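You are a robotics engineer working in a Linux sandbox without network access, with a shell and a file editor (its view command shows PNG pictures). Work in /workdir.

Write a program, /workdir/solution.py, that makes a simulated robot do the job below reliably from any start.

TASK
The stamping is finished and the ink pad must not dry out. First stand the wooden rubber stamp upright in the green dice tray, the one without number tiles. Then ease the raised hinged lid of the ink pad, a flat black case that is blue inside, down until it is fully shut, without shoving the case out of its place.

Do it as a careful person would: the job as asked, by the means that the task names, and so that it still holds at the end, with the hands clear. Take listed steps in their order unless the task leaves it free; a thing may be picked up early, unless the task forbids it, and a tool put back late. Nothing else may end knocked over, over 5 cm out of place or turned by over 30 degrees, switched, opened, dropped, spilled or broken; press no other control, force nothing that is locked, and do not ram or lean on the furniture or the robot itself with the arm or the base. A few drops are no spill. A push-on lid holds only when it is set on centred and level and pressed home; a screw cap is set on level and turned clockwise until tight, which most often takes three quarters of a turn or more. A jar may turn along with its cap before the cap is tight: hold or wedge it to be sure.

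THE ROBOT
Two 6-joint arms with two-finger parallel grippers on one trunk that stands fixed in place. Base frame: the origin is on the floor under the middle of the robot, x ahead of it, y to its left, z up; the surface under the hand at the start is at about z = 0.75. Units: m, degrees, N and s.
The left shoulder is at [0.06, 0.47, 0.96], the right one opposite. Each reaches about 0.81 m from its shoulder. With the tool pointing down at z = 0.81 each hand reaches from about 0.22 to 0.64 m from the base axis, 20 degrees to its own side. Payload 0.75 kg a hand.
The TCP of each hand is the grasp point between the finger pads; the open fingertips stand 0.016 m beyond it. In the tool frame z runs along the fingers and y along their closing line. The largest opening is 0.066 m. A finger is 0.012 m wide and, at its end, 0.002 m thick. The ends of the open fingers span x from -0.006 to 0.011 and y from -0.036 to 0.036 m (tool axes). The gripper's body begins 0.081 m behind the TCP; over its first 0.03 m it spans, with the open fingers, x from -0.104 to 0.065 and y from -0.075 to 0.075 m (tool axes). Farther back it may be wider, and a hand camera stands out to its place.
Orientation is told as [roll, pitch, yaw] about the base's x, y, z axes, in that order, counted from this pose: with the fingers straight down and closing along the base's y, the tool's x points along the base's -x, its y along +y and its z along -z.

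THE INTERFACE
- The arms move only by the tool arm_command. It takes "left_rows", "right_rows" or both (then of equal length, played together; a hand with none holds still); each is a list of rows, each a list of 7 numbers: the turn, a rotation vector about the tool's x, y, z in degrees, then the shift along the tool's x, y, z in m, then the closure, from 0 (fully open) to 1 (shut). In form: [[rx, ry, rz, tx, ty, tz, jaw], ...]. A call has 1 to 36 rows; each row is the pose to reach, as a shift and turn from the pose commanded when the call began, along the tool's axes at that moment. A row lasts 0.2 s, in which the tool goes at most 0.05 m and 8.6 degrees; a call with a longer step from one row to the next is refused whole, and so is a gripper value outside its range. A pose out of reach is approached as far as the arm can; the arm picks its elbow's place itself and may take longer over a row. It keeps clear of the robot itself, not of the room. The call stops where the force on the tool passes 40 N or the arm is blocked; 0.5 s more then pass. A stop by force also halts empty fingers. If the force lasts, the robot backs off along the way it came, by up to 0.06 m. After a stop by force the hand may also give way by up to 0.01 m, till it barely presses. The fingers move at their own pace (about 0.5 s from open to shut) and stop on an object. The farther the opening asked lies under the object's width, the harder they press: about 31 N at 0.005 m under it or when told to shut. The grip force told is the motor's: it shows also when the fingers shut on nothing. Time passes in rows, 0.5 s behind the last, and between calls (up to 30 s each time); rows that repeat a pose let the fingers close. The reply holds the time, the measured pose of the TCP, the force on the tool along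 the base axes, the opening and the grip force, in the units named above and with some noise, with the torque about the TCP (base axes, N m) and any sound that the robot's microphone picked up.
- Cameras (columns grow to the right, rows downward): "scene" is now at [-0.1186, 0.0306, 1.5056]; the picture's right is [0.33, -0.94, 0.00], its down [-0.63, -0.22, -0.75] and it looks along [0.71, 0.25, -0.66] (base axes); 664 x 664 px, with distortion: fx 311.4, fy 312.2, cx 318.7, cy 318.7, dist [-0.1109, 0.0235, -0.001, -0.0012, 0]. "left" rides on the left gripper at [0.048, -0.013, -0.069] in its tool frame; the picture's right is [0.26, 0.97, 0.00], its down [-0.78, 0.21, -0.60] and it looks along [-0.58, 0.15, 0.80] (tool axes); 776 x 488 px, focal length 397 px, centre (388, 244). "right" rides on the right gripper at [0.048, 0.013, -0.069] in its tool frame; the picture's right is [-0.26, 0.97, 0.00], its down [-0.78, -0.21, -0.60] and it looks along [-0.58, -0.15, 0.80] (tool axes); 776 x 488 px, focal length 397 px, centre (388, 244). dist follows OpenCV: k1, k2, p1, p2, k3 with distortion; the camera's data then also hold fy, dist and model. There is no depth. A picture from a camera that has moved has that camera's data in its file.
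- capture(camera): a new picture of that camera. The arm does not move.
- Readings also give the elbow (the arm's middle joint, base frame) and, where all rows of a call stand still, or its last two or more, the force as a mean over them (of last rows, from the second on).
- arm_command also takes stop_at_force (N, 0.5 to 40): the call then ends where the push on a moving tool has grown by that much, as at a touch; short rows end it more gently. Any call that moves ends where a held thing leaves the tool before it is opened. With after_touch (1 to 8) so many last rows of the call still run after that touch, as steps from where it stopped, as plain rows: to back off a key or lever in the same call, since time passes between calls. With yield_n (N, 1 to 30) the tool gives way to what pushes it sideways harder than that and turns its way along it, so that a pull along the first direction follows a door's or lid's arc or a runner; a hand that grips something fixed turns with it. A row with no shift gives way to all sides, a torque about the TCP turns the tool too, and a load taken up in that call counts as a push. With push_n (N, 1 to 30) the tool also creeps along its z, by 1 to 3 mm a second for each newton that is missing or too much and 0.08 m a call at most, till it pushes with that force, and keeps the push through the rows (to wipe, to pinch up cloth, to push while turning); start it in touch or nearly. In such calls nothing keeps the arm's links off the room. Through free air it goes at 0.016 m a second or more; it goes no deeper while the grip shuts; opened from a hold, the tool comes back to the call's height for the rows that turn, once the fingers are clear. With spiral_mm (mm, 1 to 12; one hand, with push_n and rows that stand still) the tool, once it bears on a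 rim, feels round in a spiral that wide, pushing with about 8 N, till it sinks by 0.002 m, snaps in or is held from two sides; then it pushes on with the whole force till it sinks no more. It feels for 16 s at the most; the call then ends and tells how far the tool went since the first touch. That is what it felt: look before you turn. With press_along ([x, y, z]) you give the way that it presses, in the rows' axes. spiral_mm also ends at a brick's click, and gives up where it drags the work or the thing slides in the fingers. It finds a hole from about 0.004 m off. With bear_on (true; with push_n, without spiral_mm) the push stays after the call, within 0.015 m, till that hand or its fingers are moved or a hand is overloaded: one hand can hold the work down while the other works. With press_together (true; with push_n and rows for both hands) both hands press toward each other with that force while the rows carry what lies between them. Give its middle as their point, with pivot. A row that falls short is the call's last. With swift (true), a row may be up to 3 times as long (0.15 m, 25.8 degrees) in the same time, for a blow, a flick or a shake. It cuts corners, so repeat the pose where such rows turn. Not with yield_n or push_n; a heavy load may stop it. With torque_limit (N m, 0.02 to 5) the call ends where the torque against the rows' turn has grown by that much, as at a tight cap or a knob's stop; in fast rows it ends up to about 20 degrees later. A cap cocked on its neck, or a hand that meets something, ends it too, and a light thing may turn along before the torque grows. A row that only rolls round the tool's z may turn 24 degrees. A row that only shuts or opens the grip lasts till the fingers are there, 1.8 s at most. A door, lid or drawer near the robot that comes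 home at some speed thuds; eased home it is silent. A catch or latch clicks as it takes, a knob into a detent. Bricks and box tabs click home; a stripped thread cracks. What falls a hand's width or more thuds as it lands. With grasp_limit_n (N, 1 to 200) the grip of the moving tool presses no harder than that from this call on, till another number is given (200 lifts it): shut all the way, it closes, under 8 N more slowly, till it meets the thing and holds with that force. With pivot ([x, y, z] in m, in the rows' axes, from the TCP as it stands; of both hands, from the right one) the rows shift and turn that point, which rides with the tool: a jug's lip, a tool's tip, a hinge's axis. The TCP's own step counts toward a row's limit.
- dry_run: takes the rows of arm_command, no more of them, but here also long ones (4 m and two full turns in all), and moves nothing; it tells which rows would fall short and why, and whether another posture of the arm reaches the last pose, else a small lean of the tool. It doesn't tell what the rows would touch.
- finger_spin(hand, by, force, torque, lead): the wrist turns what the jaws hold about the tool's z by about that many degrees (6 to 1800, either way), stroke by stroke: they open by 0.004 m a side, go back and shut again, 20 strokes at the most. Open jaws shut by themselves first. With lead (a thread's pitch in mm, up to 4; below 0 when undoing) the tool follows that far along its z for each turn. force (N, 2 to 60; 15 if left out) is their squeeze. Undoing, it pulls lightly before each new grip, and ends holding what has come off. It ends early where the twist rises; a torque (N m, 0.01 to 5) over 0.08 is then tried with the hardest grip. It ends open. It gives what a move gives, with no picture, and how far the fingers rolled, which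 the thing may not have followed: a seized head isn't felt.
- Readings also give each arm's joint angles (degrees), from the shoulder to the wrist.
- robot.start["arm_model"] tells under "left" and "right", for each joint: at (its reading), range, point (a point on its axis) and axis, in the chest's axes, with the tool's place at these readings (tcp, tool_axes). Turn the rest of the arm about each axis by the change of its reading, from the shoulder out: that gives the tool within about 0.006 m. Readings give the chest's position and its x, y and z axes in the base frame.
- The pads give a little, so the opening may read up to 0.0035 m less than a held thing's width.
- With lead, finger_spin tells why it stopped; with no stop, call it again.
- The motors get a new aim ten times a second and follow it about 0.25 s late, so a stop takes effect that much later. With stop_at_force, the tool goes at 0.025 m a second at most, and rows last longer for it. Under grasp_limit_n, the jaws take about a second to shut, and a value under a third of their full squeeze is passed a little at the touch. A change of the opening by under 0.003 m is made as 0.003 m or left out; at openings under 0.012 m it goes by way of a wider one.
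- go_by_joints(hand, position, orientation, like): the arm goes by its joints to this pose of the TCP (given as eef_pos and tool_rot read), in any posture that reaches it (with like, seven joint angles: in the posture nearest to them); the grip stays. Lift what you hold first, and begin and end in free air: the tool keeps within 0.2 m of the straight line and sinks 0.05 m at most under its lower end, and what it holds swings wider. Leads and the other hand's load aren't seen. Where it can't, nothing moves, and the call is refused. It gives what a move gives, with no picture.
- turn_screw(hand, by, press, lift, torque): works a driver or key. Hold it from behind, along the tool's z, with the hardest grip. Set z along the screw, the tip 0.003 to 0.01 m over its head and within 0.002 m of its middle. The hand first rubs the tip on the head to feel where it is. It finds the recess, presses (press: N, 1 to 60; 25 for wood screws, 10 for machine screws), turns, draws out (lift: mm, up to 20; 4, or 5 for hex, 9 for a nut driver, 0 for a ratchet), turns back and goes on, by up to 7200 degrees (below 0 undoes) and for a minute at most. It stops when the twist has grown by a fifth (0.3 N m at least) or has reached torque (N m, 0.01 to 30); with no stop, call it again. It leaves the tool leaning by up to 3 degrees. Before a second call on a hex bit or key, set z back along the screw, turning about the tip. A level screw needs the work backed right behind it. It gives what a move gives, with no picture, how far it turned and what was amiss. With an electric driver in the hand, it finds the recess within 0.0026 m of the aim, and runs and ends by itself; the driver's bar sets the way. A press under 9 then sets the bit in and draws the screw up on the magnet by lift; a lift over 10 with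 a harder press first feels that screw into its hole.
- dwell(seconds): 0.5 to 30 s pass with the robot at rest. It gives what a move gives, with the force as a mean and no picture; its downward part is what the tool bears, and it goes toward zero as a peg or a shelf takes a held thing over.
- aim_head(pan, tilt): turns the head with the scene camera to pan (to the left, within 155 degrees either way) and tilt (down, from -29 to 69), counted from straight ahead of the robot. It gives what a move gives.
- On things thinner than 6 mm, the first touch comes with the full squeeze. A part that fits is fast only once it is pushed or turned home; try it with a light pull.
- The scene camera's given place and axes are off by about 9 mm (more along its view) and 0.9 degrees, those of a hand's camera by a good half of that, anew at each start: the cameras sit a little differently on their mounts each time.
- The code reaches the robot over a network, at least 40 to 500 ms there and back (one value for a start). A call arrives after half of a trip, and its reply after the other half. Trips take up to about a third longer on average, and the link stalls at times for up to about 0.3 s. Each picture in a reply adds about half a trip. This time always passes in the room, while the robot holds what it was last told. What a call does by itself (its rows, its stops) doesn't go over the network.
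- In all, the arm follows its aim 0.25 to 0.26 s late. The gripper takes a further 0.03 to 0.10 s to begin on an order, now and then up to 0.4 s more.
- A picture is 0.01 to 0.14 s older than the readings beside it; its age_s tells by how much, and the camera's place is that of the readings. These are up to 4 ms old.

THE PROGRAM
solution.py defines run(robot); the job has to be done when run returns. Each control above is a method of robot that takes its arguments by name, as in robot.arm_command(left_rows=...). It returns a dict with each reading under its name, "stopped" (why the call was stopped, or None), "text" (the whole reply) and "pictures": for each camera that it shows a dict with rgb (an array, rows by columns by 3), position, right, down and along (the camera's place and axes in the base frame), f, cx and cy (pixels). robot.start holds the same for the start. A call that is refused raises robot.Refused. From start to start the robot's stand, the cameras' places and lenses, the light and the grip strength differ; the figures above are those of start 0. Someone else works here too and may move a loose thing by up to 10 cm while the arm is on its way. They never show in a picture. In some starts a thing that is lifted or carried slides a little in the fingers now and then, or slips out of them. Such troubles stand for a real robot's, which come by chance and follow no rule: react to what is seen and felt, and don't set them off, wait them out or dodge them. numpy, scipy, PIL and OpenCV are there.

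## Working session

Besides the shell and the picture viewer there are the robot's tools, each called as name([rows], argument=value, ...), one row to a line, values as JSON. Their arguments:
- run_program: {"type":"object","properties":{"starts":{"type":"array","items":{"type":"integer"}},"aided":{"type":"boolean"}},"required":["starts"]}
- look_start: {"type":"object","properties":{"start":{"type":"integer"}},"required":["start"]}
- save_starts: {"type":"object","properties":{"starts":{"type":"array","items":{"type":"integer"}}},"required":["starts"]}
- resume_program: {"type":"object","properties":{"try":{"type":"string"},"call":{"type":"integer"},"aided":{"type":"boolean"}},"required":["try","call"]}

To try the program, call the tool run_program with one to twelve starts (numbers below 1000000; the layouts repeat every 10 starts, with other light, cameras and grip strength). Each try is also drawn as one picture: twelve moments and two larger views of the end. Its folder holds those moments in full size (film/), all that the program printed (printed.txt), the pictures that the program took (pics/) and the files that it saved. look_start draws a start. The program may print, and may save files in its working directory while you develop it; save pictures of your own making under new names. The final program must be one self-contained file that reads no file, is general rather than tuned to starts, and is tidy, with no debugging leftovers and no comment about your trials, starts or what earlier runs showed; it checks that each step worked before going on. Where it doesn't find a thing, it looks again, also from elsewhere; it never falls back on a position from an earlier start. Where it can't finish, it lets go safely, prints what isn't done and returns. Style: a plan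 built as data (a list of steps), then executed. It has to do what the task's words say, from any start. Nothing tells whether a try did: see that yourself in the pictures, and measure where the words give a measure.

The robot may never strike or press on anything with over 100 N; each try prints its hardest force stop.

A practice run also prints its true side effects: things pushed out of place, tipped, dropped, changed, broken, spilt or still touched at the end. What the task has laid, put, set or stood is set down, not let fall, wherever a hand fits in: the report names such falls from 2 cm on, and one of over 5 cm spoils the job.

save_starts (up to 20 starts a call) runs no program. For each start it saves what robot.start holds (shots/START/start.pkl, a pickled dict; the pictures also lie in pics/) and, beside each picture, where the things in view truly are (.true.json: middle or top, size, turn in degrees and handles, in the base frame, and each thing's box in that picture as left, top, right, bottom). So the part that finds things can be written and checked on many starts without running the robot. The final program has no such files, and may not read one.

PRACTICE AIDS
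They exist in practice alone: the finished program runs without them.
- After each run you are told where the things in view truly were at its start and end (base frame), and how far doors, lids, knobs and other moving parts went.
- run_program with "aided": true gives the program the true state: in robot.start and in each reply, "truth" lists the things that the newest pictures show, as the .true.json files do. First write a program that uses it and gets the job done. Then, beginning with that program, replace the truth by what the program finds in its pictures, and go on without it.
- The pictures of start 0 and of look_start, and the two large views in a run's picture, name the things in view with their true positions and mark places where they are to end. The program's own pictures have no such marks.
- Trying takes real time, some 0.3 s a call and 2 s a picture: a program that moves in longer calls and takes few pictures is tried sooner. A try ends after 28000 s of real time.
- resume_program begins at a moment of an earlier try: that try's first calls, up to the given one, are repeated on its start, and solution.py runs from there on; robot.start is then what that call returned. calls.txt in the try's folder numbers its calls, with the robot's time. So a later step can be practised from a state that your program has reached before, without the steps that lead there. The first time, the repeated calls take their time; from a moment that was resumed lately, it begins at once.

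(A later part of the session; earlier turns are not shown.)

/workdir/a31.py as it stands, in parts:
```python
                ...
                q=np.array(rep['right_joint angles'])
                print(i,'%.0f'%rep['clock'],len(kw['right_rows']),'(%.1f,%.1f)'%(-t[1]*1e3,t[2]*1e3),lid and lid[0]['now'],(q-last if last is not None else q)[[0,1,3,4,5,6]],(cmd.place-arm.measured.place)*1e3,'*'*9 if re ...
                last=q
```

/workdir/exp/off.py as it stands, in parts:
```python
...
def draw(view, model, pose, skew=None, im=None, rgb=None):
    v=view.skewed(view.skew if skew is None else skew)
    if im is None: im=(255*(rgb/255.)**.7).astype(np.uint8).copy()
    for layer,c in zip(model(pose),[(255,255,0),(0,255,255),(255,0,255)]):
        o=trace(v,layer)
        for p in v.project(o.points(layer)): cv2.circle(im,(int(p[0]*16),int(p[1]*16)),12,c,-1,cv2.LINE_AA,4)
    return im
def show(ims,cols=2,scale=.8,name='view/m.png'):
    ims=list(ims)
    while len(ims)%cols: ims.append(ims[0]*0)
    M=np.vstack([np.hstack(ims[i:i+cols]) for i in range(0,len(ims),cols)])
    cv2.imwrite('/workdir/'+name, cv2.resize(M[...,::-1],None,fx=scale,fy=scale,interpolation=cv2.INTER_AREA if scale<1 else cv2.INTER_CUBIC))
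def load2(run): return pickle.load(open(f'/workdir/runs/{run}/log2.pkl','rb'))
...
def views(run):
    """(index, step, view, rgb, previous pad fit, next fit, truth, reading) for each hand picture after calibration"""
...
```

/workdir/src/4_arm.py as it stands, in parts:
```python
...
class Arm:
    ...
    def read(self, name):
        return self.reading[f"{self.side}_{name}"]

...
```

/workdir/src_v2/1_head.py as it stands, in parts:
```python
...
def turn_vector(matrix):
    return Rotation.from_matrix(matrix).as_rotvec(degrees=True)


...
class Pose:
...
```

```bash
cd /workdir; sed -i "s/lid and lid\[0\]\['now'\],(q-last/lid and lid[0]['now'],[x['centre'][1] for x in rep['truth'] if x['name']=='ink pad'],(q-last/" a31.py; python3 a31.py 035_start65 | tail -42 | cut -c1-130; python3 a31.py 035_start68 | tail -27 | cut -c1-130
```

```text
115 183 4 (56.9,25.7) 29.4 [-0.09] [  45.7   26.   111.    36.    32.2   13.2] [-2.86 -1.   -3.91] 
116 185 4 (58.7,24.5) 27.3 [-0.09] [ 0.   0.   0.1  0.2  0.  -0.3] [-2.76 -1.   -3.71] 
117 186 4 (61.9,22.8) 23.7 [-0.09] [ 0.   0.1  0.  -0.6  0.3  0.6] [-1.96  0.4  -2.81] 
118 187 4 (63.8,21.7) 22.2 [-0.09] [ 0.  0.  0.  0.  0.  0.] [-1.96  0.4  -2.71] 
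   fit lid 25.5 [-1.91 -0.48 -5.38]
121 193 22 (65.5,17.9) 13.3 [-0.09] [ -1.9   0.8   3.5  14.9  -3.3 -16.8] [-3.78 -2.83 -6.11] 
   fit lid 15.6 [-0.26  4.63  0.22]
124 199 25 (71.5,14.6) 10.8 [-0.09] [ 0.   0.4  0.1  0.5 -0.1 -0.4] [-2.8  -1.4  -4.33] 
125 204 25 (71.6,13.7) 10.2 [-0.09] [ 0.   0.1  0.   0.1  0.  -0.1] [-2.87 -0.18 -4.42] 
126 210 25 (71.3,11.8) 8.7 [-0.09] [ 0.1  0.3  0.   0.3 -0.2 -0.1] [-2.41  0.83 -3.24] 
   fit lid 10.8 [ 0.96  0.68  0.43]
129 216 25 (71.4,9.6) 7.6 [-0.09] [ 0.1  0.3 -0.2 -0.1 -0.1  0.1] [-1.59  0.61 -2.51] 
130 222 25 (70.9,9.2) 7.6 [-0.09] [ 0.   0.2 -0.1  0.1  0.  -0.2] [-1.39  0.27 -2.82] 
   fit lid 9.2 [ 0.65  0.4   0.15]
133 228 25 (71.0,7.9) 7.2 [-0.089] [-0.1  0.2 -0.2  0.   0.  -0.2] [-1.97 -0.18 -2.63] 
134 233 25 (70.9,7.5) 6.8 [-0.089] [ 0.   0.1  0.   0.3 -0.1 -0.3] [-1.88 -0.65 -3.14] 
135 239 25 (70.8,7.0) 6.3 [-0.089] [ 0.   0.1 -0.1  0.1  0.  -0.1] [-1.99 -1.18 -3.53] 
136 244 25 (70.3,6.8) 6.1 [-0.089] [-0.1  0.1  0.   0.5 -0.1 -0.6] [-2.37 -2.1  -4.18] 
137 250 25 (70.1,6.3) 6.0 [-0.089] [ 0.   0.   0.   0.2 -0.1 -0.2] [-2.6  -2.72 -4.46] 
138 256 25 (69.9,6.3) 6.0 [-0.089] [-0.1  0.   0.1  0.4  0.  -0.4] [-2.79 -3.41 -5.07] 
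139 261 25 (70.0,6.3) 5.9 [-0.089] [ 0.   0.   0.   0.2 -0.1 -0.2] [-3.11 -4.02 -5.77] 
140 267 25 (70.0,6.3) 5.9 [-0.089] [ 0.   0.   0.1  0.3  0.  -0.4] [-3.51 -4.61 -6.47] 
141 272 25 (70.2,6.3) 5.9 [-0.089] [-0.1  0.   0.1  0.3 -0.1 -0.3] [-3.77 -5.06 -7.18] 
142 278 25 (70.3,6.4) 5.9 [-0.089] [ 0.   0.   0.1  0.2  0.  -0.2] [-3.95 -5.38 -7.92] 
143 284 25 (70.6,6.4) 5.8 [-0.09] [-0.1  0.   0.1  0.4 -0.1 -0.4] [-4.4  -5.73 -8.81] 
144 289 25 (70.4,6.3) 5.8 [-0.09] [ 0.   0.   0.1  0.4 -0.1 -0.4] [-4.83 -6.19 -9.53] 
145 295 25 (70.5,6.4) 5.8 [-0.09] [ 0.  -0.1  0.1  0.3 -0.1 -0.4] [ -5.3   -6.47 -10.33] 
146 300 25 (70.6,6.3) 5.7 [-0.09] [-0.1  0.   0.1  0.3 -0.1 -0.2] [ -6.02  -6.77 -11.14] 
147 306 25 (70.6,6.4) 5.7 [-0.09] [ 0.   0.   0.1  0.3 -0.1 -0.4] [ -6.63  -7.13 -12.02] 
148 312 25 (70.7,6.3) 5.7 [-0.09] [ 0.  -0.1  0.1  0.3 -0.1 -0.3] [ -7.16  -7.27 -12.71] 
149 317 25 (70.6,6.3) 5.7 [-0.09] [ 0.   0.   0.1  0.4 -0.1 -0.4] [ -7.71  -7.65 -13.49] 
150 323 25 (70.5,6.4) 5.7 [-0.09] [ 0.   0.   0.1  0.2 -0.1 -0.2] [ -8.26  -7.86 -14.37] 
229 449 21 (79.6,5.0) -0.0 [-0.091] [-1.  -0.5  1.3  1.4 -0.3 -2.3] [  0.2    0.6   10.71] 
230 452 11 (89.5,21.3) -0.0 [-0.091] [-1.2 -3.2  1.5 -2.8  1.5  1.9] [ 0.09  0.91  9.53] 
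231 454 10 (98.0,36.0) -0.0 [-0.091] [-1.1 -3.   1.2 -2.4  1.5  1.7] [-0.89 -0.99  8.16] 
232 456 4 (113.0,27.9) -0.0 [-0.091] [-0.1 -0.1  0.3  0.5  0.  -0.6] [ 0.01  0.11  8.56] 
124 222 25 (65.9,16.6) 19.5 [-0.04] [-0.1  0.1  0.2  0.2 -0.3 -0.2] [-2.08 -2.72 -7.67] 
125 228 25 (66.3,14.6) 17.9 [-0.04] [ 0.   0.2  0.2  0.2 -0.2 -0.2] [-1.96 -3.03 -6.96] 
126 234 25 (67.4,13.3) 16.4 [-0.04] [ 0.   0.   0.2  0.2 -0.2 -0.4] [-2.13 -2.87 -6.79] 
127 239 25 (68.5,11.9) 14.6 [-0.04] [-0.2  0.1  0.2  0.2 -0.1 -0.4] [-2.79 -2.77 -6.51] 
   fit lid 12.7 [ 1.98  1.37 -1.06]
130 246 25 (70.7,11.6) 13.3 [-0.04] [ 0.   0.1  0.2  0.1 -0.2  0. ] [-1.87 -2.05 -6.3 ] 
131 252 25 (70.8,10.7) 12.8 [-0.04] [ 0.   0.1  0.   0.  -0.1 -0.1] [-1.26 -1.99 -6.59] 
132 257 25 (71.1,10.2) 12.1 [-0.04] [ 0.   0.1  0.   0.1  0.  -0.1] [-0.72 -1.51 -7.  ] 
133 263 25 (71.4,7.5) 10.5 [-0.039] [-0.1  0.3 -0.1  0.1 -0.1 -0.2] [-0.33 -1.14 -5.22] 
   fit lid 8.1 [ 0.73 -0.15  0.02]
136 269 25 (71.0,7.3) 10.4 [-0.039] [ 0.   0.1 -0.2  0.   0.   0. ] [-0.33 -1.61 -5.95] 
137 275 25 (70.8,7.1) 10.2 [-0.039] [-0.1  0.1  0.   0.1 -0.1 -0.3] [-0.74 -2.05 -6.51] 
138 281 25 (71.2,6.2) 9.4 [-0.039] [ 0.   0.1  0.   0.1  0.  -0.1] [-0.23 -2.16 -6.59] 
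139 287 25 (71.6,4.8) 8.5 [-0.039] [-0.1  0.2  0.   0.2 -0.1 -0.3] [-0.24 -2.18 -6.02] 
140 293 25 (71.6,4.1) 7.9 [-0.039] [ 0.   0.1 -0.1  0.   0.   0. ] [-0.45 -2.41 -6.02] 
141 298 25 (71.9,3.3) 7.2 [-0.039] [-0.1  0.1  0.   0.  -0.1 -0.1] [-0.8  -2.38 -5.92] 
142 304 25 (72.1,2.9) 6.6 [-0.039] [ 0.   0.   0.1  0.2 -0.1 -0.2] [-0.91 -2.36 -6.12] 
143 310 25 (72.5,2.3) 6.0 [-0.039] [ 0.   0.1  0.   0.1  0.   0. ] [-1.15 -2.21 -6.22] 
144 316 25 (72.6,1.7) 5.4 [-0.039] [-0.1  0.1  0.1  0.2 -0.2 -0.3] [-1.07 -2.31 -6.33] 
145 322 25 (72.6,0.8) 5.0 [-0.039] [ 0.   0.1  0.   0.  -0.1 -0.1] [-1.24 -2.54 -6.15] 
220 450 25 (74.1,-3.2) 0.3 [-0.038] [ 0.   0.4  0.1  0.2 -0.2 -0.1] [-0.8  -1.51 -2.44] 
221 456 25 (74.5,-3.7) -0.0 [-0.038] [ 0.  0.  0.  0.  0.  0.] [-0.88 -1.3  -2.21] 
222 462 25 (74.7,-3.9) -0.0 [-0.038] [-0.1  0.   0.   0.   0.  -0.1] [-0.87 -1.4  -2.28] 
223 466 19 (81.4,-2.2) -0.0 [-0.038] [-0.8 -0.8  1.3  1.  -0.2 -1.9] [ 1.82  0.37  9.92] 
224 469 11 (89.9,14.2) -0.0 [-0.038] [-0.9 -2.9  1.7 -0.5  1.  -0.1] [ 0.95 -0.65  8.92] 
225 472 10 (101.6,26.5) -0.0 [-0.038] [-0.9 -2.6  1.7 -1.3  1.4  0.6] [ 0.76 -0.22 10.35] 
226 474 4 (115.9,19.1) -0.0 [-0.038] [ 0.   0.   0.1  0.1  0.  -0.2] [ 0.76 -0.12 10.25] 
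```

```bash
cd /workdir && grep -E "_pad|==" runs/035_start65/dbg.txt | tail -14 | cut -c1-170; cat > a35.py <<'E'
exec(open('exp/off.py').read())
ims=[]
for v in views(sys.argv[1]):
    if any(k in v['step'] for k in sys.argv[2].split(',')) and v['fit']:
        f=v['fit']; im=draw(v['view'],ink_pad,Pose(f['place'],f['axes'],f['lid']),f['skew'],rgb=v['rgb']); ims.append(im)
        print(v['i'],v['step'],f['place']*1e3,f['lid'],v['truth']['ink pad lid']['now'],f['support'],f['count'],turn_vector(f['skew']))
show(ims[-6:],2,.9)
E
python3 a35.py 035_start65 tip,ease
```

```text
== put a finger on each side of the lid 114.6 [0.378, 0.131, 0.795] 0
  track_pad OK sup 0.99 n 287 off [ 8.3 -7.4 -2.9] rot [0.  0.  1.2] skew [ 4.1  0.2 -0.5] lid 111.2 111.3 others [0.99, 0.99, 0.99, 0.99, 0.99]
  track_pad OK sup 0.98 n 317 off [ 7.7 -7.4 -2.8] rot [0.  0.  1.2] skew [ 4.2  0.3 -0.7] lid 111.1 111.3 others [0.98, 0.98, 0.98, 0.98, 0.98]
== tip the lid onto the lower finger 135.4 [0.378, 0.131, 0.795] 0
  track_pad OK sup 0.98 n 380 off [ 3.9 -6.1 -5.2] rot [0.  0.  1.2] skew [ 4.  -0.1 -1.6] lid 95.8 96.3 others [0.98, 0.98, 0.98, 0.98, 0.98]
  track_pad OK sup 0.93 n 432 off [-1.  -0.6 -5.2] rot [0.  0.  1.2] skew [ 4.2 -0.8 -2.6] lid 66.7 69.0 others [0.93, 0.93, 0.93, 0.94, 0.93]
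== ease the lid down 181.8 [0.378, 0.131, 0.795] 0
  track_pad OK sup 0.90 n 189 off [ -2.9  -1.1 -10.6] rot [0.  0.  1.2] skew [-0.7 -0.6 -2.9] lid 25.5 22.2 others [0.9, 0.9, 0.9, 0.9, 0.9]
  track_pad OK sup 0.80 n 161 off [ -3.1   3.6 -10.4] rot [0.  0.  1.2] skew [-1.5 -0.8 -3.3] lid 15.6 13.2 others [0.8, 0.8, 0.8, 0.8, 0.8]
  track_pad OK sup 0.69 n 134 off [-2.2  4.2 -9.9] rot [0.  0.  1.2] skew [-1.5 -1.  -3.2] lid 10.8 8.7 others [0.69, 0.69, 0.69, 0.69, 0.69]
  track_pad OK sup 0.83 n 129 off [-1.5  4.6 -9.8] rot [0.  0.  1.2] skew [-1.4 -1.  -3.4] lid 9.2 7.6 others [0.83, 0.83, 0.83, 0.83, 0.83]
== see that the lid is shut 455.8 [0.378, 0.131, 0.795] 0
  locate_pad OK sup 0.97 n 185 off [ 12.6 -16.9  -4.2] rot [0.  0.  0.9] skew [-0.2 -1.2 -1.4] lid 3.6 -0.0 others [0.97, 0.97, 0.97, 0.97]
== move the hand clear 462.2 [0.378, 0.131, 0.795] 0
101 tip the lid onto the lower finger [323.9475 -96.0955 753.8207] 95.77551361687365 96.3 0.979381443298969 380 [ 4.0125 -0.0795 -1.5815]
108 tip the lid onto the lower finger [319.0347 -90.5881 753.7796] 66.72491463252521 69.0 0.9290322580645162 432 [ 4.1977 -0.7818 -2.5708]
119 ease the lid down [317.125  -91.0706 748.3991] 25.52863387820392 22.2 0.9043062200956937 189 [-0.6894 -0.6496 -2.9301]
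122 ease the lid down [316.8696 -86.4367 748.6215] 15.588608411534347 13.2 0.8009950248756219 161 [-1.4634 -0.7974 -3.2504]
127 ease the lid down [317.8316 -85.755  749.0523] 10.750977356022268 8.7 0.6871794871794872 134 [-1.4542 -0.9622 -3.2003]
131 ease the lid down [318.4825 -85.3571 749.2069] 9.226297986659059 7.6 0.832258064516129 129 [-1.402  -1.0433 -3.3788]
```

View /workdir/view/m.png

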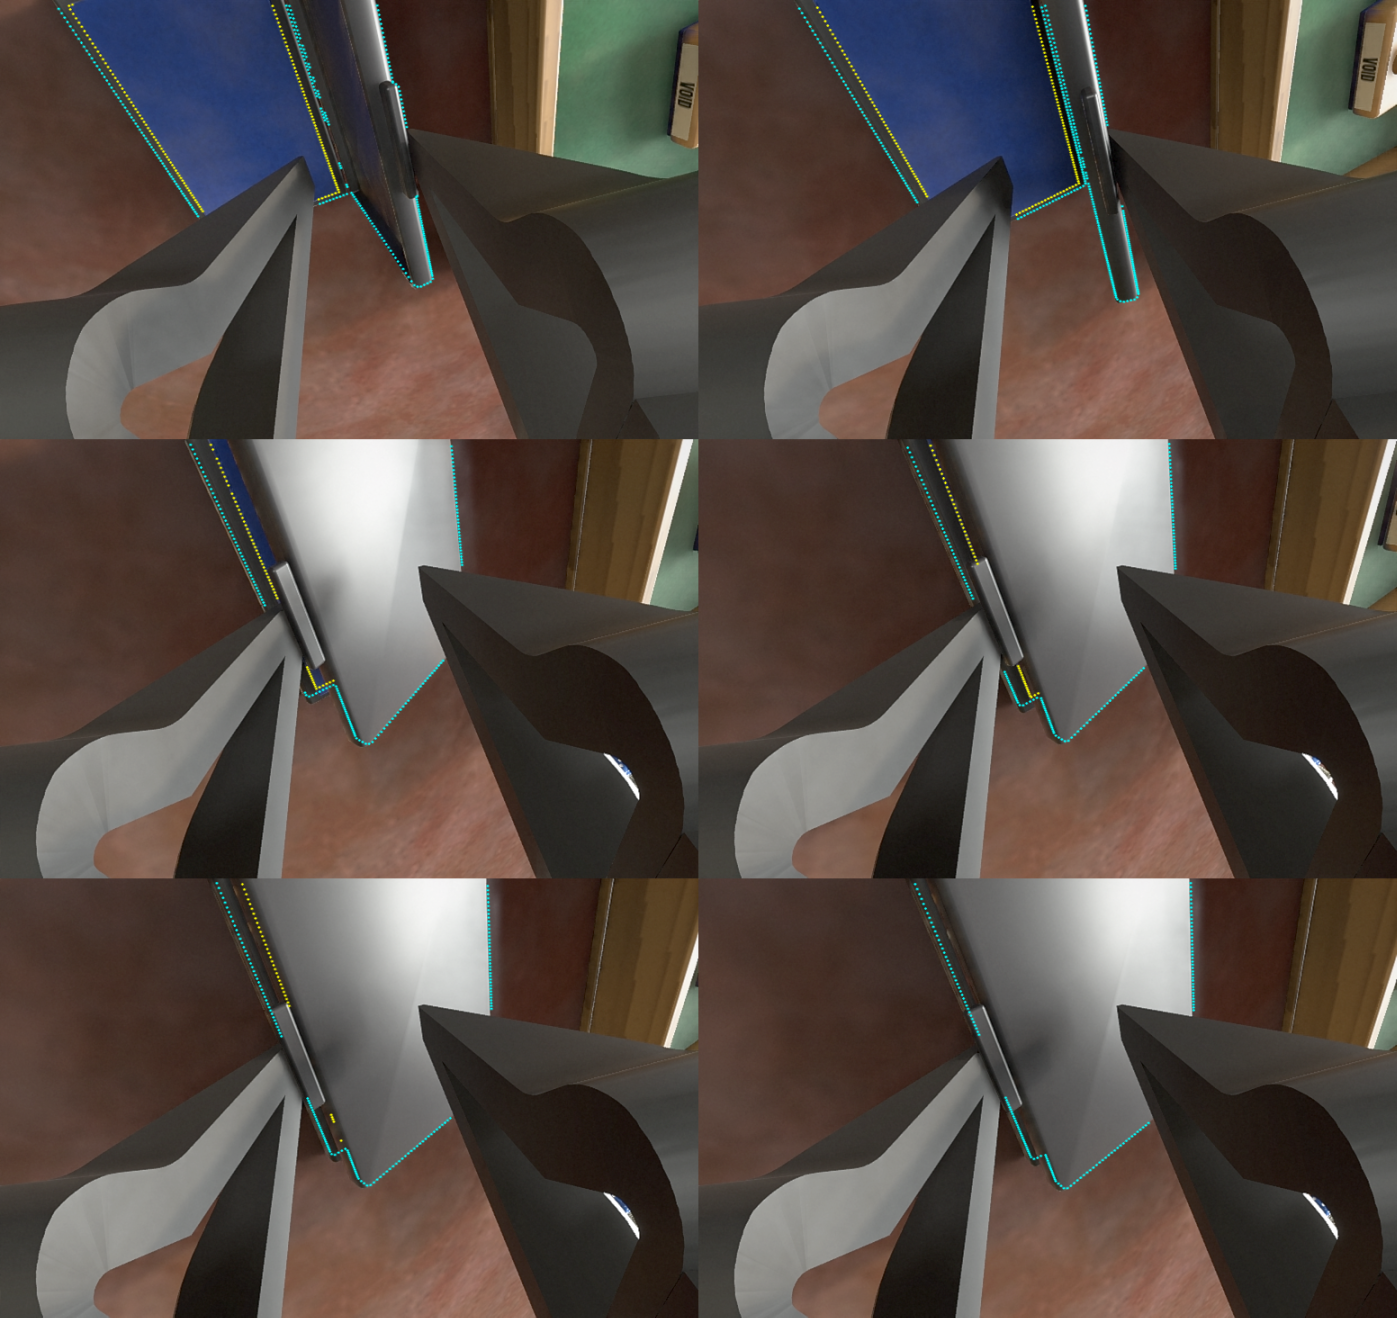

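```bash
cd /workdir; cat > a36.py <<'E'
exec(open('exp/off.py').read())
np.set_printoptions(precision=1, suppress=True, linewidth=200, sign=' ')
for r in sys.argv[1:]:
    L=load2(r); F=[]; lid=None
    for kind,step,name,kw,rep in L:
        if kind=='call':
            for t in rep.get('truth') or []:
                if t['name']=='ink pad lid': lid=t['now']
        if kind=='fit' and name=='track_pad' and kw['ok']:
            if 'finger on' in step: F=[]
            F.append((turn_vector(kw['skew'])[0],kw['lid']-lid,kw['place']*1e3,lid))
    F=F[-7:]
    print(r[:3],r[9:],'skx',np.array([f[0] for f in F]),'lid err',np.array([f[1] for f in F]),'d26',(F[3][2]-F[2][2])[1:],'dlast',(F[-1][2]-F[3][2])[1:])
E
python3 a36.py $(ls runs | grep -E '^0(2[34579]|35)_' | grep -v 027_start54)
```

```text
023 31 skx [ 3.8  4.1  3.8  3.8  3.9  3.8  3.7] lid err [-0.2 -1.1 -2.7 -1.1 -1.3 -0.8 -0.6] d26 [ 2.  -0.1] dlast [ 0.2  1.5]
023 32 skx [-0.6 -0.7  0.3  0.5  0.5  0.5  0.5] lid err [-0.  -0.4 -2.2 -0.8 -1.  -0.9 -0.3] d26 [-0.3 -1.4] dlast [ 0.1  0.3]
023 33 skx [ 1.9  2.   3.2  2.   1.5  1.5  1.5] lid err [-0.3 -0.8 -2.8 -1.2 -0.5 -0.9 -1. ] d26 [-0.8 -1.3] dlast [ 1.4 -0.5]
023 34 skx [-1.  -0.8  0.4  1.1  0.8  0.7  0.7] lid err [-0.3 -0.6 -2.4 -1.2 -1.4 -1.3 -1.2] d26 [ 0.4 -0.7] dlast [-0.8  0.4]
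023 35 skx [ 4.3  4.2  3.   2.9  2.8  2.8  2.7] lid err [-0.1 -0.6 -0.6 -0.7 -0.8 -0.6 -0.9] d26 [ 5.2 -0.8] dlast [ 1.7  0.8]
023 36 skx [ 3.6  3.8  3.8  3.7  3.4  3.3  3.2] lid err [-0.1 -0.8 -1.3 -0.7 -1.1 -1.3 -1.5] d26 [ 1.7 -0.6] dlast [ 1.1  0.1]
023 37 skx [ 1.8  1.9  2.2  2.1  1.8  1.9  1.9] lid err [-0.1 -0.5 -1.6 -0.7 -0.1 -0.5 -0.7] d26 [ 0.5 -3. ] dlast [ 1.1 -0.1]
023 38 skx [ 1.5  2.1  3.   3.3  2.8  2.7  2.5] lid err [-0.4 -0.8 -2.5 -0.8 -1.3 -1.3 -2. ] d26 [ 0.6 -0.5] dlast [ 0.1 -0.3]
024 31 skx [ 3.7  3.9  4.   3.4  3.6  3.5  3.4] lid err [-0.2 -0.9 -2.8 -1.  -1.  -0.8 -1.3] d26 [ 1.6 -0.6] dlast [ 1.6  1.3]
024 34 skx [-1.  -0.7  0.4  1.   0.6  0.4  0.4] lid err [-0.4 -0.7 -2.4 -1.2 -1.4 -1.4 -0.7] d26 [-0.  -0.8] dlast [-0.7  0.2]
024 35 skx [ 4.2  4.3  2.8  2.   1.8  1.7  1.6] lid err [-0.1 -0.7  1.5 -0.1  0.2 -0.3 -0.7] d26 [ 5.5  3.2] dlast [ 4.9  0.8]
024 37 skx [ 1.8  2.   2.4  2.4  2.2  2.3  2.2] lid err [-0.1 -0.6 -1.7 -0.8 -0.7 -0.8 -0.8] d26 [ 0.5 -2.7] dlast [ 0.9  0.4]
024 39 skx [ 1.4  1.9  2.6  2.4  2.2  2.1  2.1] lid err [-0.3 -0.8 -2.  -0.3  0.2 -0.5 -0.4] d26 [-0.7 -2.6] dlast [ 0.9 -0.4]
024 40 skx [-0.2  0.2  0.5  0.3  0.1 -0.5 -0.3] lid err [-0.3 -0.6 -2.  -1.1 -0.6 -0.  -0.5] d26 [-0.  -2.1] dlast [ 1.3 -0.8]
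024 41 skx [ 3.7  3.4  3.2  2.7  2.5  2.2  2.2] lid err [-0.  -0.3 -2.2 -1.  -0.5 -0.2 -0.9] d26 [ 2.9 -1.7] dlast [ 1.2  0. ]
024 42 skx [-0.5 -0.3  0.3  0.  -0.4 -0.2 -0. ] lid err [-0.1 -0.6 -2.  -0.9  0.1 -0.8 -0.9] d26 [-0.2 -1.9] dlast [ 0.9 -0.2]
024 43 skx [ 2.2  2.   1.9  2.4  2.3  2.   2.1] lid err [ 0.1 -0.3 -1.3 -1.  -0.9 -0.4 -0.8] d26 [ 2.5 -1.9] dlast [ 1.4  0.1]
024 44 skx [-1.6 -1.  -0.1 -0.2 -0.4 -0.8 -0.7] lid err [-0.2 -0.6 -2.2 -0.2 -0.5  0.8  0.4] d26 [-0.3 -1.1] dlast [ 0.  -0.7]
025 31 skx [ 3.7  3.7  3.8  3.9  4.1  4.   3.9] lid err [-0.3 -0.7 -2.7 -1.2 -1.4 -1.3 -2.3] d26 [ 2.5  0.1] dlast [ 1.5  0.5]
025 35 skx [ 4.2  4.2  3.   2.9  2.5  2.5  2.5] lid err [-0.1 -0.7 -0.6 -0.6 -0.6 -0.4 -0.6] d26 [ 5.1 -0.3] dlast [ 2.4  0.6]
025 39 skx [ 1.5  2.   2.5  2.   1.8  1.8  1.8] lid err [-0.4 -0.7 -1.9 -0.3  0.5 -0.1 -0.2] d26 [-1.  -3.3] dlast [ 1.1 -0.5]
025 40 skx [-0.2  0.2  0.4  0.2  0.2  0.2  0.2] lid err [-0.3 -0.7 -1.9 -0.9 -0.4 -0.8 -0.9] d26 [ 0.1 -2. ] dlast [ 1.1  0.1]
025 41 skx [ 3.7  3.4  3.2  2.3  2.1  2.1  2.1] lid err [-0.  -0.3 -2.3 -1.  -0.7 -0.8 -1. ] d26 [ 3.  -2.1] dlast [ 2.5  0.7]
025 43 skx [ 2.1  2.   1.9  2.3  2.2  1.8  1.8] lid err [ 0.1 -0.2 -1.3 -1.1 -1.  -0.2 -0.8] d26 [ 2.4 -2.2] dlast [ 0.9 -0. ]
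027 51 skx [ 3.4  3.1  2.3  1.9  1.8  1.8  1.7] lid err [ 0.  -0.5 -1.6 -0.8 -0.7 -1.  -0.8] d26 [ 3.2 -1.7] dlast [ 1.3  1.1]
027 52 skx [-0.1 -0.   0.7  1.6  1.6  1.5] lid err [-0.2 -0.5 -2.2 -0.9 -1.4 -0.9] d26 [ 0.9 -1.3] dlast [-0.9  1.2]
027 53 skx [ 2.   1.9  2.8  2.2  2.4  2.3  2.2] lid err [ 0.  -0.2 -2.4 -1.2 -1.2 -1.4 -1.4] d26 [ 0.7 -1.5] dlast [ 0.5  0.2]
027 55 skx [ 4.3  4.4  5.   3.9  3.7  3.5  3.4] lid err [-0.4 -0.9 -3.  -1.2 -1.3 -1.6 -1.6] d26 [ 1.6 -1.1] dlast [ 1.7  0.4]
027 56 skx [ 3.4  3.7  4.2  3.5  3.5  3.5  3.6] lid err [ 0.1 -0.5 -2.2 -1.  -0.8 -1.2 -1. ] d26 [ 1.1 -2. ] dlast [ 1.5  0.8]
029 54 skx [-1.5 -0.8  0.1  0.4  0.4  0.2  0.2] lid err [-0.4 -0.9 -2.5 -0.5 -1.  -1.4 -2.7] d26 [-0.2 -0.8] dlast [ 0.7 -0.7]
029 58 skx [ 1.4  2.   3.5  2.   2.1  2.   1.8] lid err [-0.5 -0.9 -3.1 -1.3 -0.4 -1.4 -1.5] d26 [-1.2 -1.9] dlast [ 1.9 -0.1]
029 64 skx [-1.3 -1.1  0.3  0.5  0.9  1.1  1. ] lid err [-0.3 -0.5 -2.7 -1.6 -1.5 -1.3 -1.6] d26 [-0.5 -0.9] dlast [-0.4  0.8]
035 60 skx [-0.6 -0.4  0.2  0.2  0.  -0.4 -0.5] lid err [-0.2 -0.6 -1.9 -0.8 -0.6 -0.   0.2] d26 [-0.1 -1.8] dlast [ 0.8 -0.7]
035 61 skx [ 3.6  3.4  3.3  2.5  2.3  2.3  2.1] lid err [-0.2 -0.6 -1.4 -1.1 -0.9 -1.1 -1.2] d26 [ 2.5  1.3] dlast [ 1.1  0.8]
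035 62 skx [ 0.3  0.5  1.5  1.8  2.   2.1  2.1] lid err [-0.5 -0.9 -2.7 -0.9 -1.2 -0.9 -0.5] d26 [-0.3 -1.1] dlast [-0.9  1.7]
035 63 skx [ 1.9  2.   2.   1.8  1.6  1.7  1.6] lid err [ 0.2 -0.5 -1.6 -0.9 -0.7 -1.  -1.2] d26 [ 1.3 -2.3] dlast [ 1.1  0.2]
035 65 skx [ 4.2  4.   4.2 -0.7 -1.5 -1.5 -1.4] lid err [-0.2 -0.5 -2.3  3.3  2.4  2.1  1.6] d26 [-0.5 -5.4] dlast [ 5.7  0.8]
035 66 skx [ 3.5  3.8  3.9  3.2  2.7  2.7  2.7] lid err [-0.3 -0.9 -2.3 -0.4  0.  -0.4 -0.3] d26 [ 1.3 -2.7] dlast [ 1.2  0.4]
035 67 skx [ 2.2  2.2  2.1  2.5  2.6  2.5  2.4] lid err [-0.1 -0.5 -0.8 -0.8 -0.7 -1.  -0.8] d26 [ 1.2 -2.3] dlast [ 2.4 -0. ]
035 68 skx [ 1.3  2.2  3.2  3.1  3.2  3.1  3.1] lid err [-0.3 -1.  -2.8 -0.9 -1.2 -1.9 -2.4] d26 [ 0.3 -0.9] dlast [ 0.9 -0.1]
```

```bash
cd /workdir && ls && cat build.sh && wc -l src/* && cat src/1_head.py src/2_models.py
```

```text
__pycache__
a1.py
a10.py
a11.py
a12.py
a13.py
a14.py
a15.py
a16.py
a17.py
a18.py
a19.py
a2.py
a20.py
a21.py
a22.py
a23.py
a24.py
a25.py
a26.py
a27.py
a28.py
a29.py
a3.py
a30.py
a31.py
a32.py
a33.py
a34.py
a35.py
a36.py
a4.py
a5.py
a6.py
a7.py
a8.py
a9.py
build.sh
exp
fing.pkl
mkreplay.py
mont.py
pics
rep.py
runs
shots
solution.py
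src
src_v1
src_v2
start0
summ.py
view
#!/bin/bash
# build.sh [dbg [extra.py]]
cd /workdir; cat src/[1-9]_*.py > solution.py
[ "$1" = dbg ] && cat exp/dbg.py >> solution.py
[ -n "$2" ] && cat $2 >> solution.py
python3 -m py_compile solution.py && wc -l solution.py
  108 src/1_head.py
   67 src/2_models.py
  248 src/3_vision.py
  168 src/4_arm.py
  361 src/5_job.py
   63 src/6_plan.py
 1015 total
"""Stand the rubber stamp in the green dice tray, then ease the ink pad's lid shut.

Things are found by fitting the outlines of simple solid models to colour edges in the
pictures. The head camera gives rough places; the hand camera, calibrated on the fingers
that it sees, gives places relative to the hand. Lengths are in m, angles in degrees.
"""
from copy import copy
from dataclasses import dataclass, replace
from functools import cached_property
from itertools import product

import cv2
import numpy as np
from numpy.linalg import norm
from scipy.ndimage import map_coordinates
from scipy.optimize import least_squares
from scipy.spatial.transform import Rotation


class Trouble(Exception):
    """A step did not work."""


# ---------------------------------------------------------------- geometry

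X, Y, Z = np.eye(3)


def turn(vector):
    return Rotation.from_rotvec(vector, degrees=True).as_matrix()


def turn_vector(matrix):
    return Rotation.from_matrix(matrix).as_rotvec(degrees=True)


def unit(vector):
    return vector / np.maximum(norm(vector, axis=-1, keepdims=True), 1e-12)


def bearing(vector):
    return np.degrees(np.arctan2(vector[1], vector[0]))


def angle_between(a, b):
    return np.degrees(np.arccos(np.clip(unit(a) @ unit(b), -1, 1)))


@dataclass(frozen=True)
class Pose:
    place: np.ndarray
    axes: np.ndarray
    lid: float = 0.0

    def carry(self, points):
        """From this pose's own axes to the outer ones."""
        return np.asarray(points) @ self.axes.T + self.place

    def local(self, points):
        return (np.asarray(points) - self.place) @ self.axes

    def shifted(self, shift):
        return replace(self, place=self.place + shift)

    def __matmul__(self, inner):
        return Pose(self.carry(inner.place), self.axes @ inner.axes, inner.lid)

    @property
    def inverse(self):
        return Pose(-self.place @ self.axes, self.axes.T)

    def twist_to(self, other):
        """The shift and the turn that lead to the other pose, in the outer axes."""
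        return np.r_[other.place - self.place, turn_vector(other.axes @ self.axes.T)]

    def twisted(self, twist):
        return Pose(self.place + twist[:3], turn(twist[3:]) @ self.axes)

    def way_through(self, waypoints, stride, swing):
        """Poses along straight lines, no farther apart than that shift and that turn."""
        poses = []
        for start, end in zip([self, *waypoints], waypoints):
            twist = start.twist_to(end)
            count = int(np.ceil(max(norm(twist[:3]) / stride, norm(twist[3:]) / swing, 1)))
            poses += [start.twisted(twist * k / count) for k in range(1, count + 1)]
        return poses


ORIGIN = Pose(np.zeros(3), np.eye(3))


def box(xs, ys, zs):
    return np.array(list(product(xs, ys, zs)), float)


def rounded_box(xs, ys, zs, radius):
    """A box whose edges are cut back as if rounded."""
    corners = box(xs, ys, zs)
    inward = np.sign(corners.mean(0) - corners) * radius
    return np.vstack([corners + inward * cut for cut in (*(1 - np.eye(3)), *(0.3 + 0.7 * np.eye(3)))])


def lathe(profile):
    """Rings of points about the z axis, from (height, radius) pairs."""
    angles = np.radians(np.arange(0, 360, 15))
    return np.array([[r * np.cos(a), r * np.sin(a), z] for z, r in profile for a in angles])


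# ---------------------------------------------------------------- what the things look like

@dataclass(frozen=True)
class Layer:
    """Convex parts of one colour, and parts that may stand in front of them."""
    colour: str
    parts: list
    blockers: list


TABLE = 0.75
WIDEST = 0.066  # the gripper's opening

# The ink pad's axes: from the middle of the blue face, x along the hinge, y toward it, z up.
PAD_HEIGHT = 0.009
HINGE = np.array([0, 0.0365, 0])
BLUE_FACE = box((-0.051, 0.051), (-0.0317, 0.0317), [0])
CASE = rounded_box((-0.056, 0.056), (-0.0366, 0.0366), (-0.0062, -0.003), 0.001)
LID = rounded_box((-0.055, 0.055), (-0.0724, 0.001), (0.0009, 0.008), 0.0015)  # from the hinge, when shut
TAB = rounded_box((-0.015, 0.015), (-0.0775, -0.071), (0.0042, 0.007), 0.0008)

# The stamp's axes: from the middle of its knob, x along its block, z away from its foot.
KNOB_HEIGHT = 0.061
BLOCK = rounded_box((-0.031, 0.031), (-0.0147, 0.0147), (-0.055, -0.0437), 0.0023)
LABELS = [box((-0.028, 0.028), (side * 0.0135, side * 0.0147), (-0.057, -0.051)) for side in (-1, 1)]
NECK = lathe([(-0.0437, 0.0077), (-0.025, 0.007)])
KNOB = lathe([(-0.025, 0.007), (-0.005, 0.0157), (0, 0.0161), (0.005, 0.0156), (0.010, 0.0128), (0.017, 0)])

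# The tray's axes: from the middle of its green floor, x along its longer side, z up.
TRAY_HEIGHT = 0.006
TRAY_FLOOR = np.array([0.216, 0.166])


def lid_pose(pad):
    return pad @ Pose(HINGE, turn(-pad.lid * X))


def ink_pad(pad):
    lid = [lid_pose(pad).carry(part) for part in (LID, TAB)]
    return [Layer("blue", [pad.carry(BLUE_FACE)], lid), Layer("grey", [pad.carry(CASE)] + lid, [])]


def rubber_stamp(stamp):
    return [Layer("varnish", [stamp.carry(part) for part in (BLOCK, NECK, KNOB)], [stamp.carry(part) for part in LABELS])]


def tray_space(tray, margin=0.0, height=0.0):
    half = TRAY_FLOOR / 2 + margin
    return tray.carry(box((-half[0], half[0]), (-half[1], half[1]), (0, height)))


def tray_felt(tray):
    return [Layer("green", [tray_space(tray)], [])]


def finger_parts(gap, near, far, margin=0.0):
    """Both fingers in the tool's axes, between two distances back from their ends."""
    return [np.array([[x, side * (gap / 2 + y), 0.016 - s] for s in (near, far)
                      for x in (-0.0009 - 0.314 * s - margin, 0.0086 + 0.225 * s + margin)
                      for y in (0.074 * s - margin, 0.0022 + 0.359 * s + margin)]) for side in (-1, 1)]


def fingertips(hand):
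    tips, roots = finger_parts(WIDEST, 0, 0.026), finger_parts(WIDEST, 0.024, 0.05, 0.001)
    return [Layer("grey", [hand.carry(part) for part in tips], [hand.carry(part) for part in roots])]
```

```bash
cd /workdir && cat src/3_vision.py
```

```text
# ---------------------------------------------------------------- pictures

def ramp(values, low, high):
    return np.clip((values - low) / (high - low), 0, 1).astype(np.float32)


COLOURS = {  # each from the logarithms of red, green and blue to a likeness between 0 and 1
    "blue": lambda r, g, b: ramp(b - np.maximum(r, g), 0.2, 0.75),
    "green": lambda r, g, b: ramp(np.minimum(g - r, g - b + 0.2), 0.05, 0.35),
    "varnish": lambda r, g, b: ramp(np.minimum(g - b, r - g + 0.2) + 0.5 * np.maximum(np.minimum(r, g) - 4.4, 0), 0.0, 0.35),
    "grey": lambda r, g, b: 1 - ramp(np.maximum(r, g) - np.minimum(np.minimum(r, g), b), 0.05, 0.3),
}


def log_colours(rgb):
    return np.log(cv2.GaussianBlur(rgb.astype(np.float32), (0, 0), 0.8) + 8)


def colour_cast(logs):
    """The tint of pixels that are grey on the whole."""
    logs = logs.reshape(-1, 3)
    return np.median(logs - logs[:, 1:2], 0)


def sample(image, pixels):
    return map_coordinates(image, [pixels[..., 1], pixels[..., 0]], order=1, mode="nearest")


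def camera_pose(picture):
    axes = np.column_stack([picture["right"], picture["down"], picture["along"]])
    return Pose(np.array(picture["position"], float), Rotation.from_matrix(axes).as_matrix())


class View:
    """A picture and where it was taken from.

    A hand's camera is placed by the tool's reading, which is turned by `skew` about the TCP
    to give the true attitude, and by the camera's `mount` on the tool.
    """

    def __init__(self, picture, holder=None, mount=ORIGIN, skew=np.eye(3), cast=0.0, fingers=()):
        self.holder = holder or camera_pose(picture)
        self.mount = mount
        self.skew = skew
        self.focal = np.array([picture["f"], picture.get("fy", picture["f"])])
        self.centre = np.array([picture["cx"], picture["cy"]])
        self.radial = np.array(picture.get("dist", np.zeros(5)))[:2]
        self.logs = log_colours(picture["rgb"]) - np.float32(cast)
        self.size = np.array(self.logs.shape[1::-1])
        self.likeness = {}
        self.fingers = fingers

    def skewed(self, skew):
        other = copy(self)
        other.skew, other.hidden = skew, self.hidden
        return other

    def tool(self, skew=None):
        return Pose(self.holder.place, (self.skew if skew is None else skew) @ self.holder.axes)

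    def camera(self, skew=None):
        return self.tool(skew) @ self.mount

    def colour(self, name):
        if name not in self.likeness:
            self.likeness[name] = COLOURS[name](*np.moveaxis(self.logs, 2, 0))
        return self.likeness[name]

    def project(self, points, skew=None):
        seen = self.camera(skew).local(points)
        flat = seen[..., :2] / np.maximum(seen[..., 2:], 0.005)
        square = np.minimum((flat ** 2).sum(-1, keepdims=True), 4)
        return flat * (1 + self.radial[0] * square + self.radial[1] * square ** 2) * self.focal + self.centre

    def on_level(self, pixels, height):
        """The points at that height that show at these pixels."""
        flat = bent = (np.asarray(pixels) - self.centre) / self.focal
        for _ in range(8):
            square = (flat ** 2).sum(-1, keepdims=True)
            flat = bent / (1 + self.radial[0] * square + self.radial[1] * square ** 2)
        camera = self.camera()
        rays = np.concatenate([flat, np.ones_like(flat[..., :1])], -1) @ camera.axes.T
        return camera.place + rays * (height - camera.place[2]) / np.minimum(rays[..., 2:], -0.05)

    def mask(self, parts):
        image = np.zeros(self.size[::-1], np.uint8)
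        for part in parts:
            cv2.fillConvexPoly(image, cv2.convexHull(np.round(self.project(part)).astype(np.int32)), 1)
        return image

    @cached_property
    def hidden(self):
        """Where the fingers or the picture's border keep an edge from being seen."""
        image = self.mask(self.tool().carry(part) for part in self.fingers)
        image[[0, -1]] = image[:, [0, -1]] = 1
        return cv2.dilate(image, np.ones((9, 9), np.uint8))

    def pick(self, image, pixels):
        pixels = np.clip(np.round(pixels), 0, self.size - 1).astype(int)
        return image[pixels[..., 1], pixels[..., 0]]


@dataclass
class Outline:
    """Points along a layer's visible outline, each lying between two corners of its parts."""
    first: np.ndarray
    second: np.ndarray
    share: np.ndarray
    normals: np.ndarray

    def points(self, layer):
        corners = np.vstack(layer.parts)
        return corners[self.first] * (1 - self.share[:, None]) + corners[self.second] * self.share[:, None]


def trace(view, layer, spacing=4.0, clip=True):
    pieces, offset = [], 0
    for part in layer.parts:
        pixels = view.project(part).astype(np.float32)
        hull = cv2.convexHull(pixels, returnPoints=False).ravel()
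        sides = pixels[np.roll(hull, -1)] - pixels[hull]
        lengths = norm(sides, axis=1)
        ends = np.cumsum(lengths)
        along = np.linspace(0, ends[-1], int(np.clip(ends[-1] / spacing, 16, 600)), endpoint=False)
        side = np.minimum(np.searchsorted(ends, along, side="right"), len(hull) - 1)
        share = 1 - (ends[side] - along) / np.maximum(lengths[side], 1e-6)
        pieces.append((offset + hull[side], offset + np.roll(hull, -1)[side], share,
                       unit(sides[side][:, ::-1] * [1, -1])))
        offset += len(part)
    outline = Outline(*map(np.concatenate, zip(*pieces)))
    pixels = view.project(outline.points(layer))
    seen = view.pick(view.mask(layer.parts + layer.blockers), pixels + 2 * outline.normals) == 0
    seen &= view.pick(view.mask(layer.blockers), pixels - 2 * outline.normals) == 0
    if clip:
        seen &= view.pick(view.hidden, pixels) == 0
    return Outline(outline.first[seen], outline.second[seen], outline.share[seen], outline.normals[seen])


def snap(image, pixels, normals, reach):
    """The nearest clear outward fall of the image along each normal, and whether there is one."""
    steps = np.arange(-reach - 1.5, reach + 1.51, 0.5)
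    lines = pixels[:, None] + steps[:, None] * normals[:, None]
    tangents = (normals[:, ::-1] * [1, -1])[:, None]
    profile = np.mean([sample(image, lines + k * tangents) for k in (-1.5, 0, 1.5)], 0)
    fall, steps = profile[:, :-6] - profile[:, 6:], steps[3:-3]
    best = np.argmax(fall * (1 - 0.4 * (steps / reach) ** 2), 1)
    peak = fall[np.arange(len(fall)), best]
    weights = np.clip(fall - peak[:, None] / 2, 0, None) * (np.abs(steps - steps[best, None]) <= 2.5)
    offsets = (weights * steps).sum(1) / np.maximum(weights.sum(1), 1e-9)
    return pixels + offsets[:, None] * normals, peak > 0.15


@dataclass(frozen=True)
class Match:
    pose: Pose
    skew: np.ndarray
    support: float  # the share of the visible outline that lies on an edge
    count: int  # how many points of the outline lie on an edge


def fit(view, model, guess, place, attitude=(0, 0, 0), skew=0.0, lid=0.0, start=None, reaches=(10, 6, 4, 3)):
    """Bring the model's outline onto the picture's edges.

    place, attitude, skew and lid tell how far off the guess and the view's skew may be.
    """
    slack = np.concatenate([np.broadcast_to(s, n) for s, n in ((place, 3), (attitude, 3), (skew, 3), (lid, 1))])
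    free = slack > 0

    def state(x):
        change = np.zeros(10)
        change[free] = x * slack[free]
        pose = Pose(guess.place + change[:3], turn(change[3:6]) @ guess.axes, guess.lid + change[9])
        return pose, turn(change[6:9]) @ view.skew

    def misfit(x):
        pose, skewed = state(x)
        return np.concatenate([((view.project(o.points(layer), skewed) - edges) * o.normals).sum(1)[found]
                               for layer, o, (edges, found) in zip(model(pose), outlines, snapped)])

    def cost(x):
        errors = misfit(x) / scale
        return np.concatenate([np.sign(errors) * np.sqrt(np.log1p(errors ** 2)), x])

    start = start or guess
    x = np.r_[start.place - guess.place, turn_vector(start.axes @ guess.axes.T), 0, 0, 0, start.lid - guess.lid]
    x = x[free] / slack[free]
    for reach in reaches:
        pose, skewed = state(x)
        trial = view.skewed(skewed)
        layers = model(pose)
        outlines = [trace(trial, layer) for layer in layers]
        snapped = [snap(view.colour(layer.colour), trial.project(o.points(layer)), o.normals, reach)
                   for layer, o in zip(layers, outlines)]
        scale = max(reach / 4, 1.0)
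        x = least_squares(cost, x, method="lm", max_nfev=25 * len(x), xtol=1e-4, ftol=1e-4).x
    count = int((np.abs(misfit(x)) < 1.5).sum())
    return Match(*state(x), count / max(sum(len(o.share) for o in outlines), 1), count)


def search(view, model, guesses, radius, step, keep=3):
    """Slide each guess over a level grid; the poses whose outlines have the most contrast."""
    ticks = np.arange(-round(radius / step), round(radius / step) + 1) * step
    shifts = box(ticks, ticks, [0])
    soft, ranked = {}, []
    for guess in guesses:
        contrast, count = np.zeros(len(shifts)), 1
        for layer in model(guess):
            if layer.colour not in soft:
                soft[layer.colour] = cv2.GaussianBlur(view.colour(layer.colour), (0, 0), 1.5)
            outline = trace(view, layer, spacing=8, clip=False)
            pixels = view.project(outline.points(layer) + shifts[:, None])
            fall = (view.pick(soft[layer.colour], pixels - 4 * outline.normals)
                    - view.pick(soft[layer.colour], pixels + 4 * outline.normals))
            contrast += (fall * (view.pick(view.hidden, pixels) == 0)).sum(1)
            count += len(outline.share)
        ranked.append((contrast.max() / count, guess.shifted(shifts[contrast.argmax()])))
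    return [pose for _, pose in sorted(ranked, key=lambda entry: -entry[0])[:keep]]


def patches(view, colour, height, size):
    """Level rectangles of that colour and about that size, the best first."""
    mask = cv2.morphologyEx((view.colour(colour) > 0.55).astype(np.uint8), cv2.MORPH_CLOSE, np.ones((5, 5), np.uint8))
    found = []
    for contour in cv2.findContours(mask, cv2.RETR_EXTERNAL, cv2.CHAIN_APPROX_NONE)[0]:
        if cv2.contourArea(contour) < 40:
            continue
        middle, sides, yaw = cv2.minAreaRect(view.on_level(contour[:, 0], height)[:, :2].astype(np.float32))
        if sides[0] < sides[1]:
            sides, yaw = sides[::-1], yaw + 90
        mismatch = np.abs(np.log(np.maximum(sides, 1e-3) / np.asarray(size))).max()
        if mismatch < 0.35:
            found.append((mismatch, Pose(np.array([*middle, height]), turn(((yaw + 90) % 180 - 90) * Z))))
    return [pose for _, pose in sorted(found, key=lambda entry: entry[0])]


def within(view, image, part):
    """The image's values where a convex part shows."""
    return image[view.mask([part]) > 0]


def is_plain_tray(view, tray):
    """The whole floor is bare felt, and no pale number tiles stand along the rim."""
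    felt = view.colour("green") > 0.55
    floor = within(view, felt, tray_space(tray, -0.015))
    paleness = view.logs[..., :2].min(2) - np.median(view.logs[..., 1][felt & (view.mask([tray_space(tray)]) > 0)])
    return floor.mean() > 0.8 and within(view, paleness > 0.5, tray_space(tray, 0.01, 0.06)).mean() < 0.1
```

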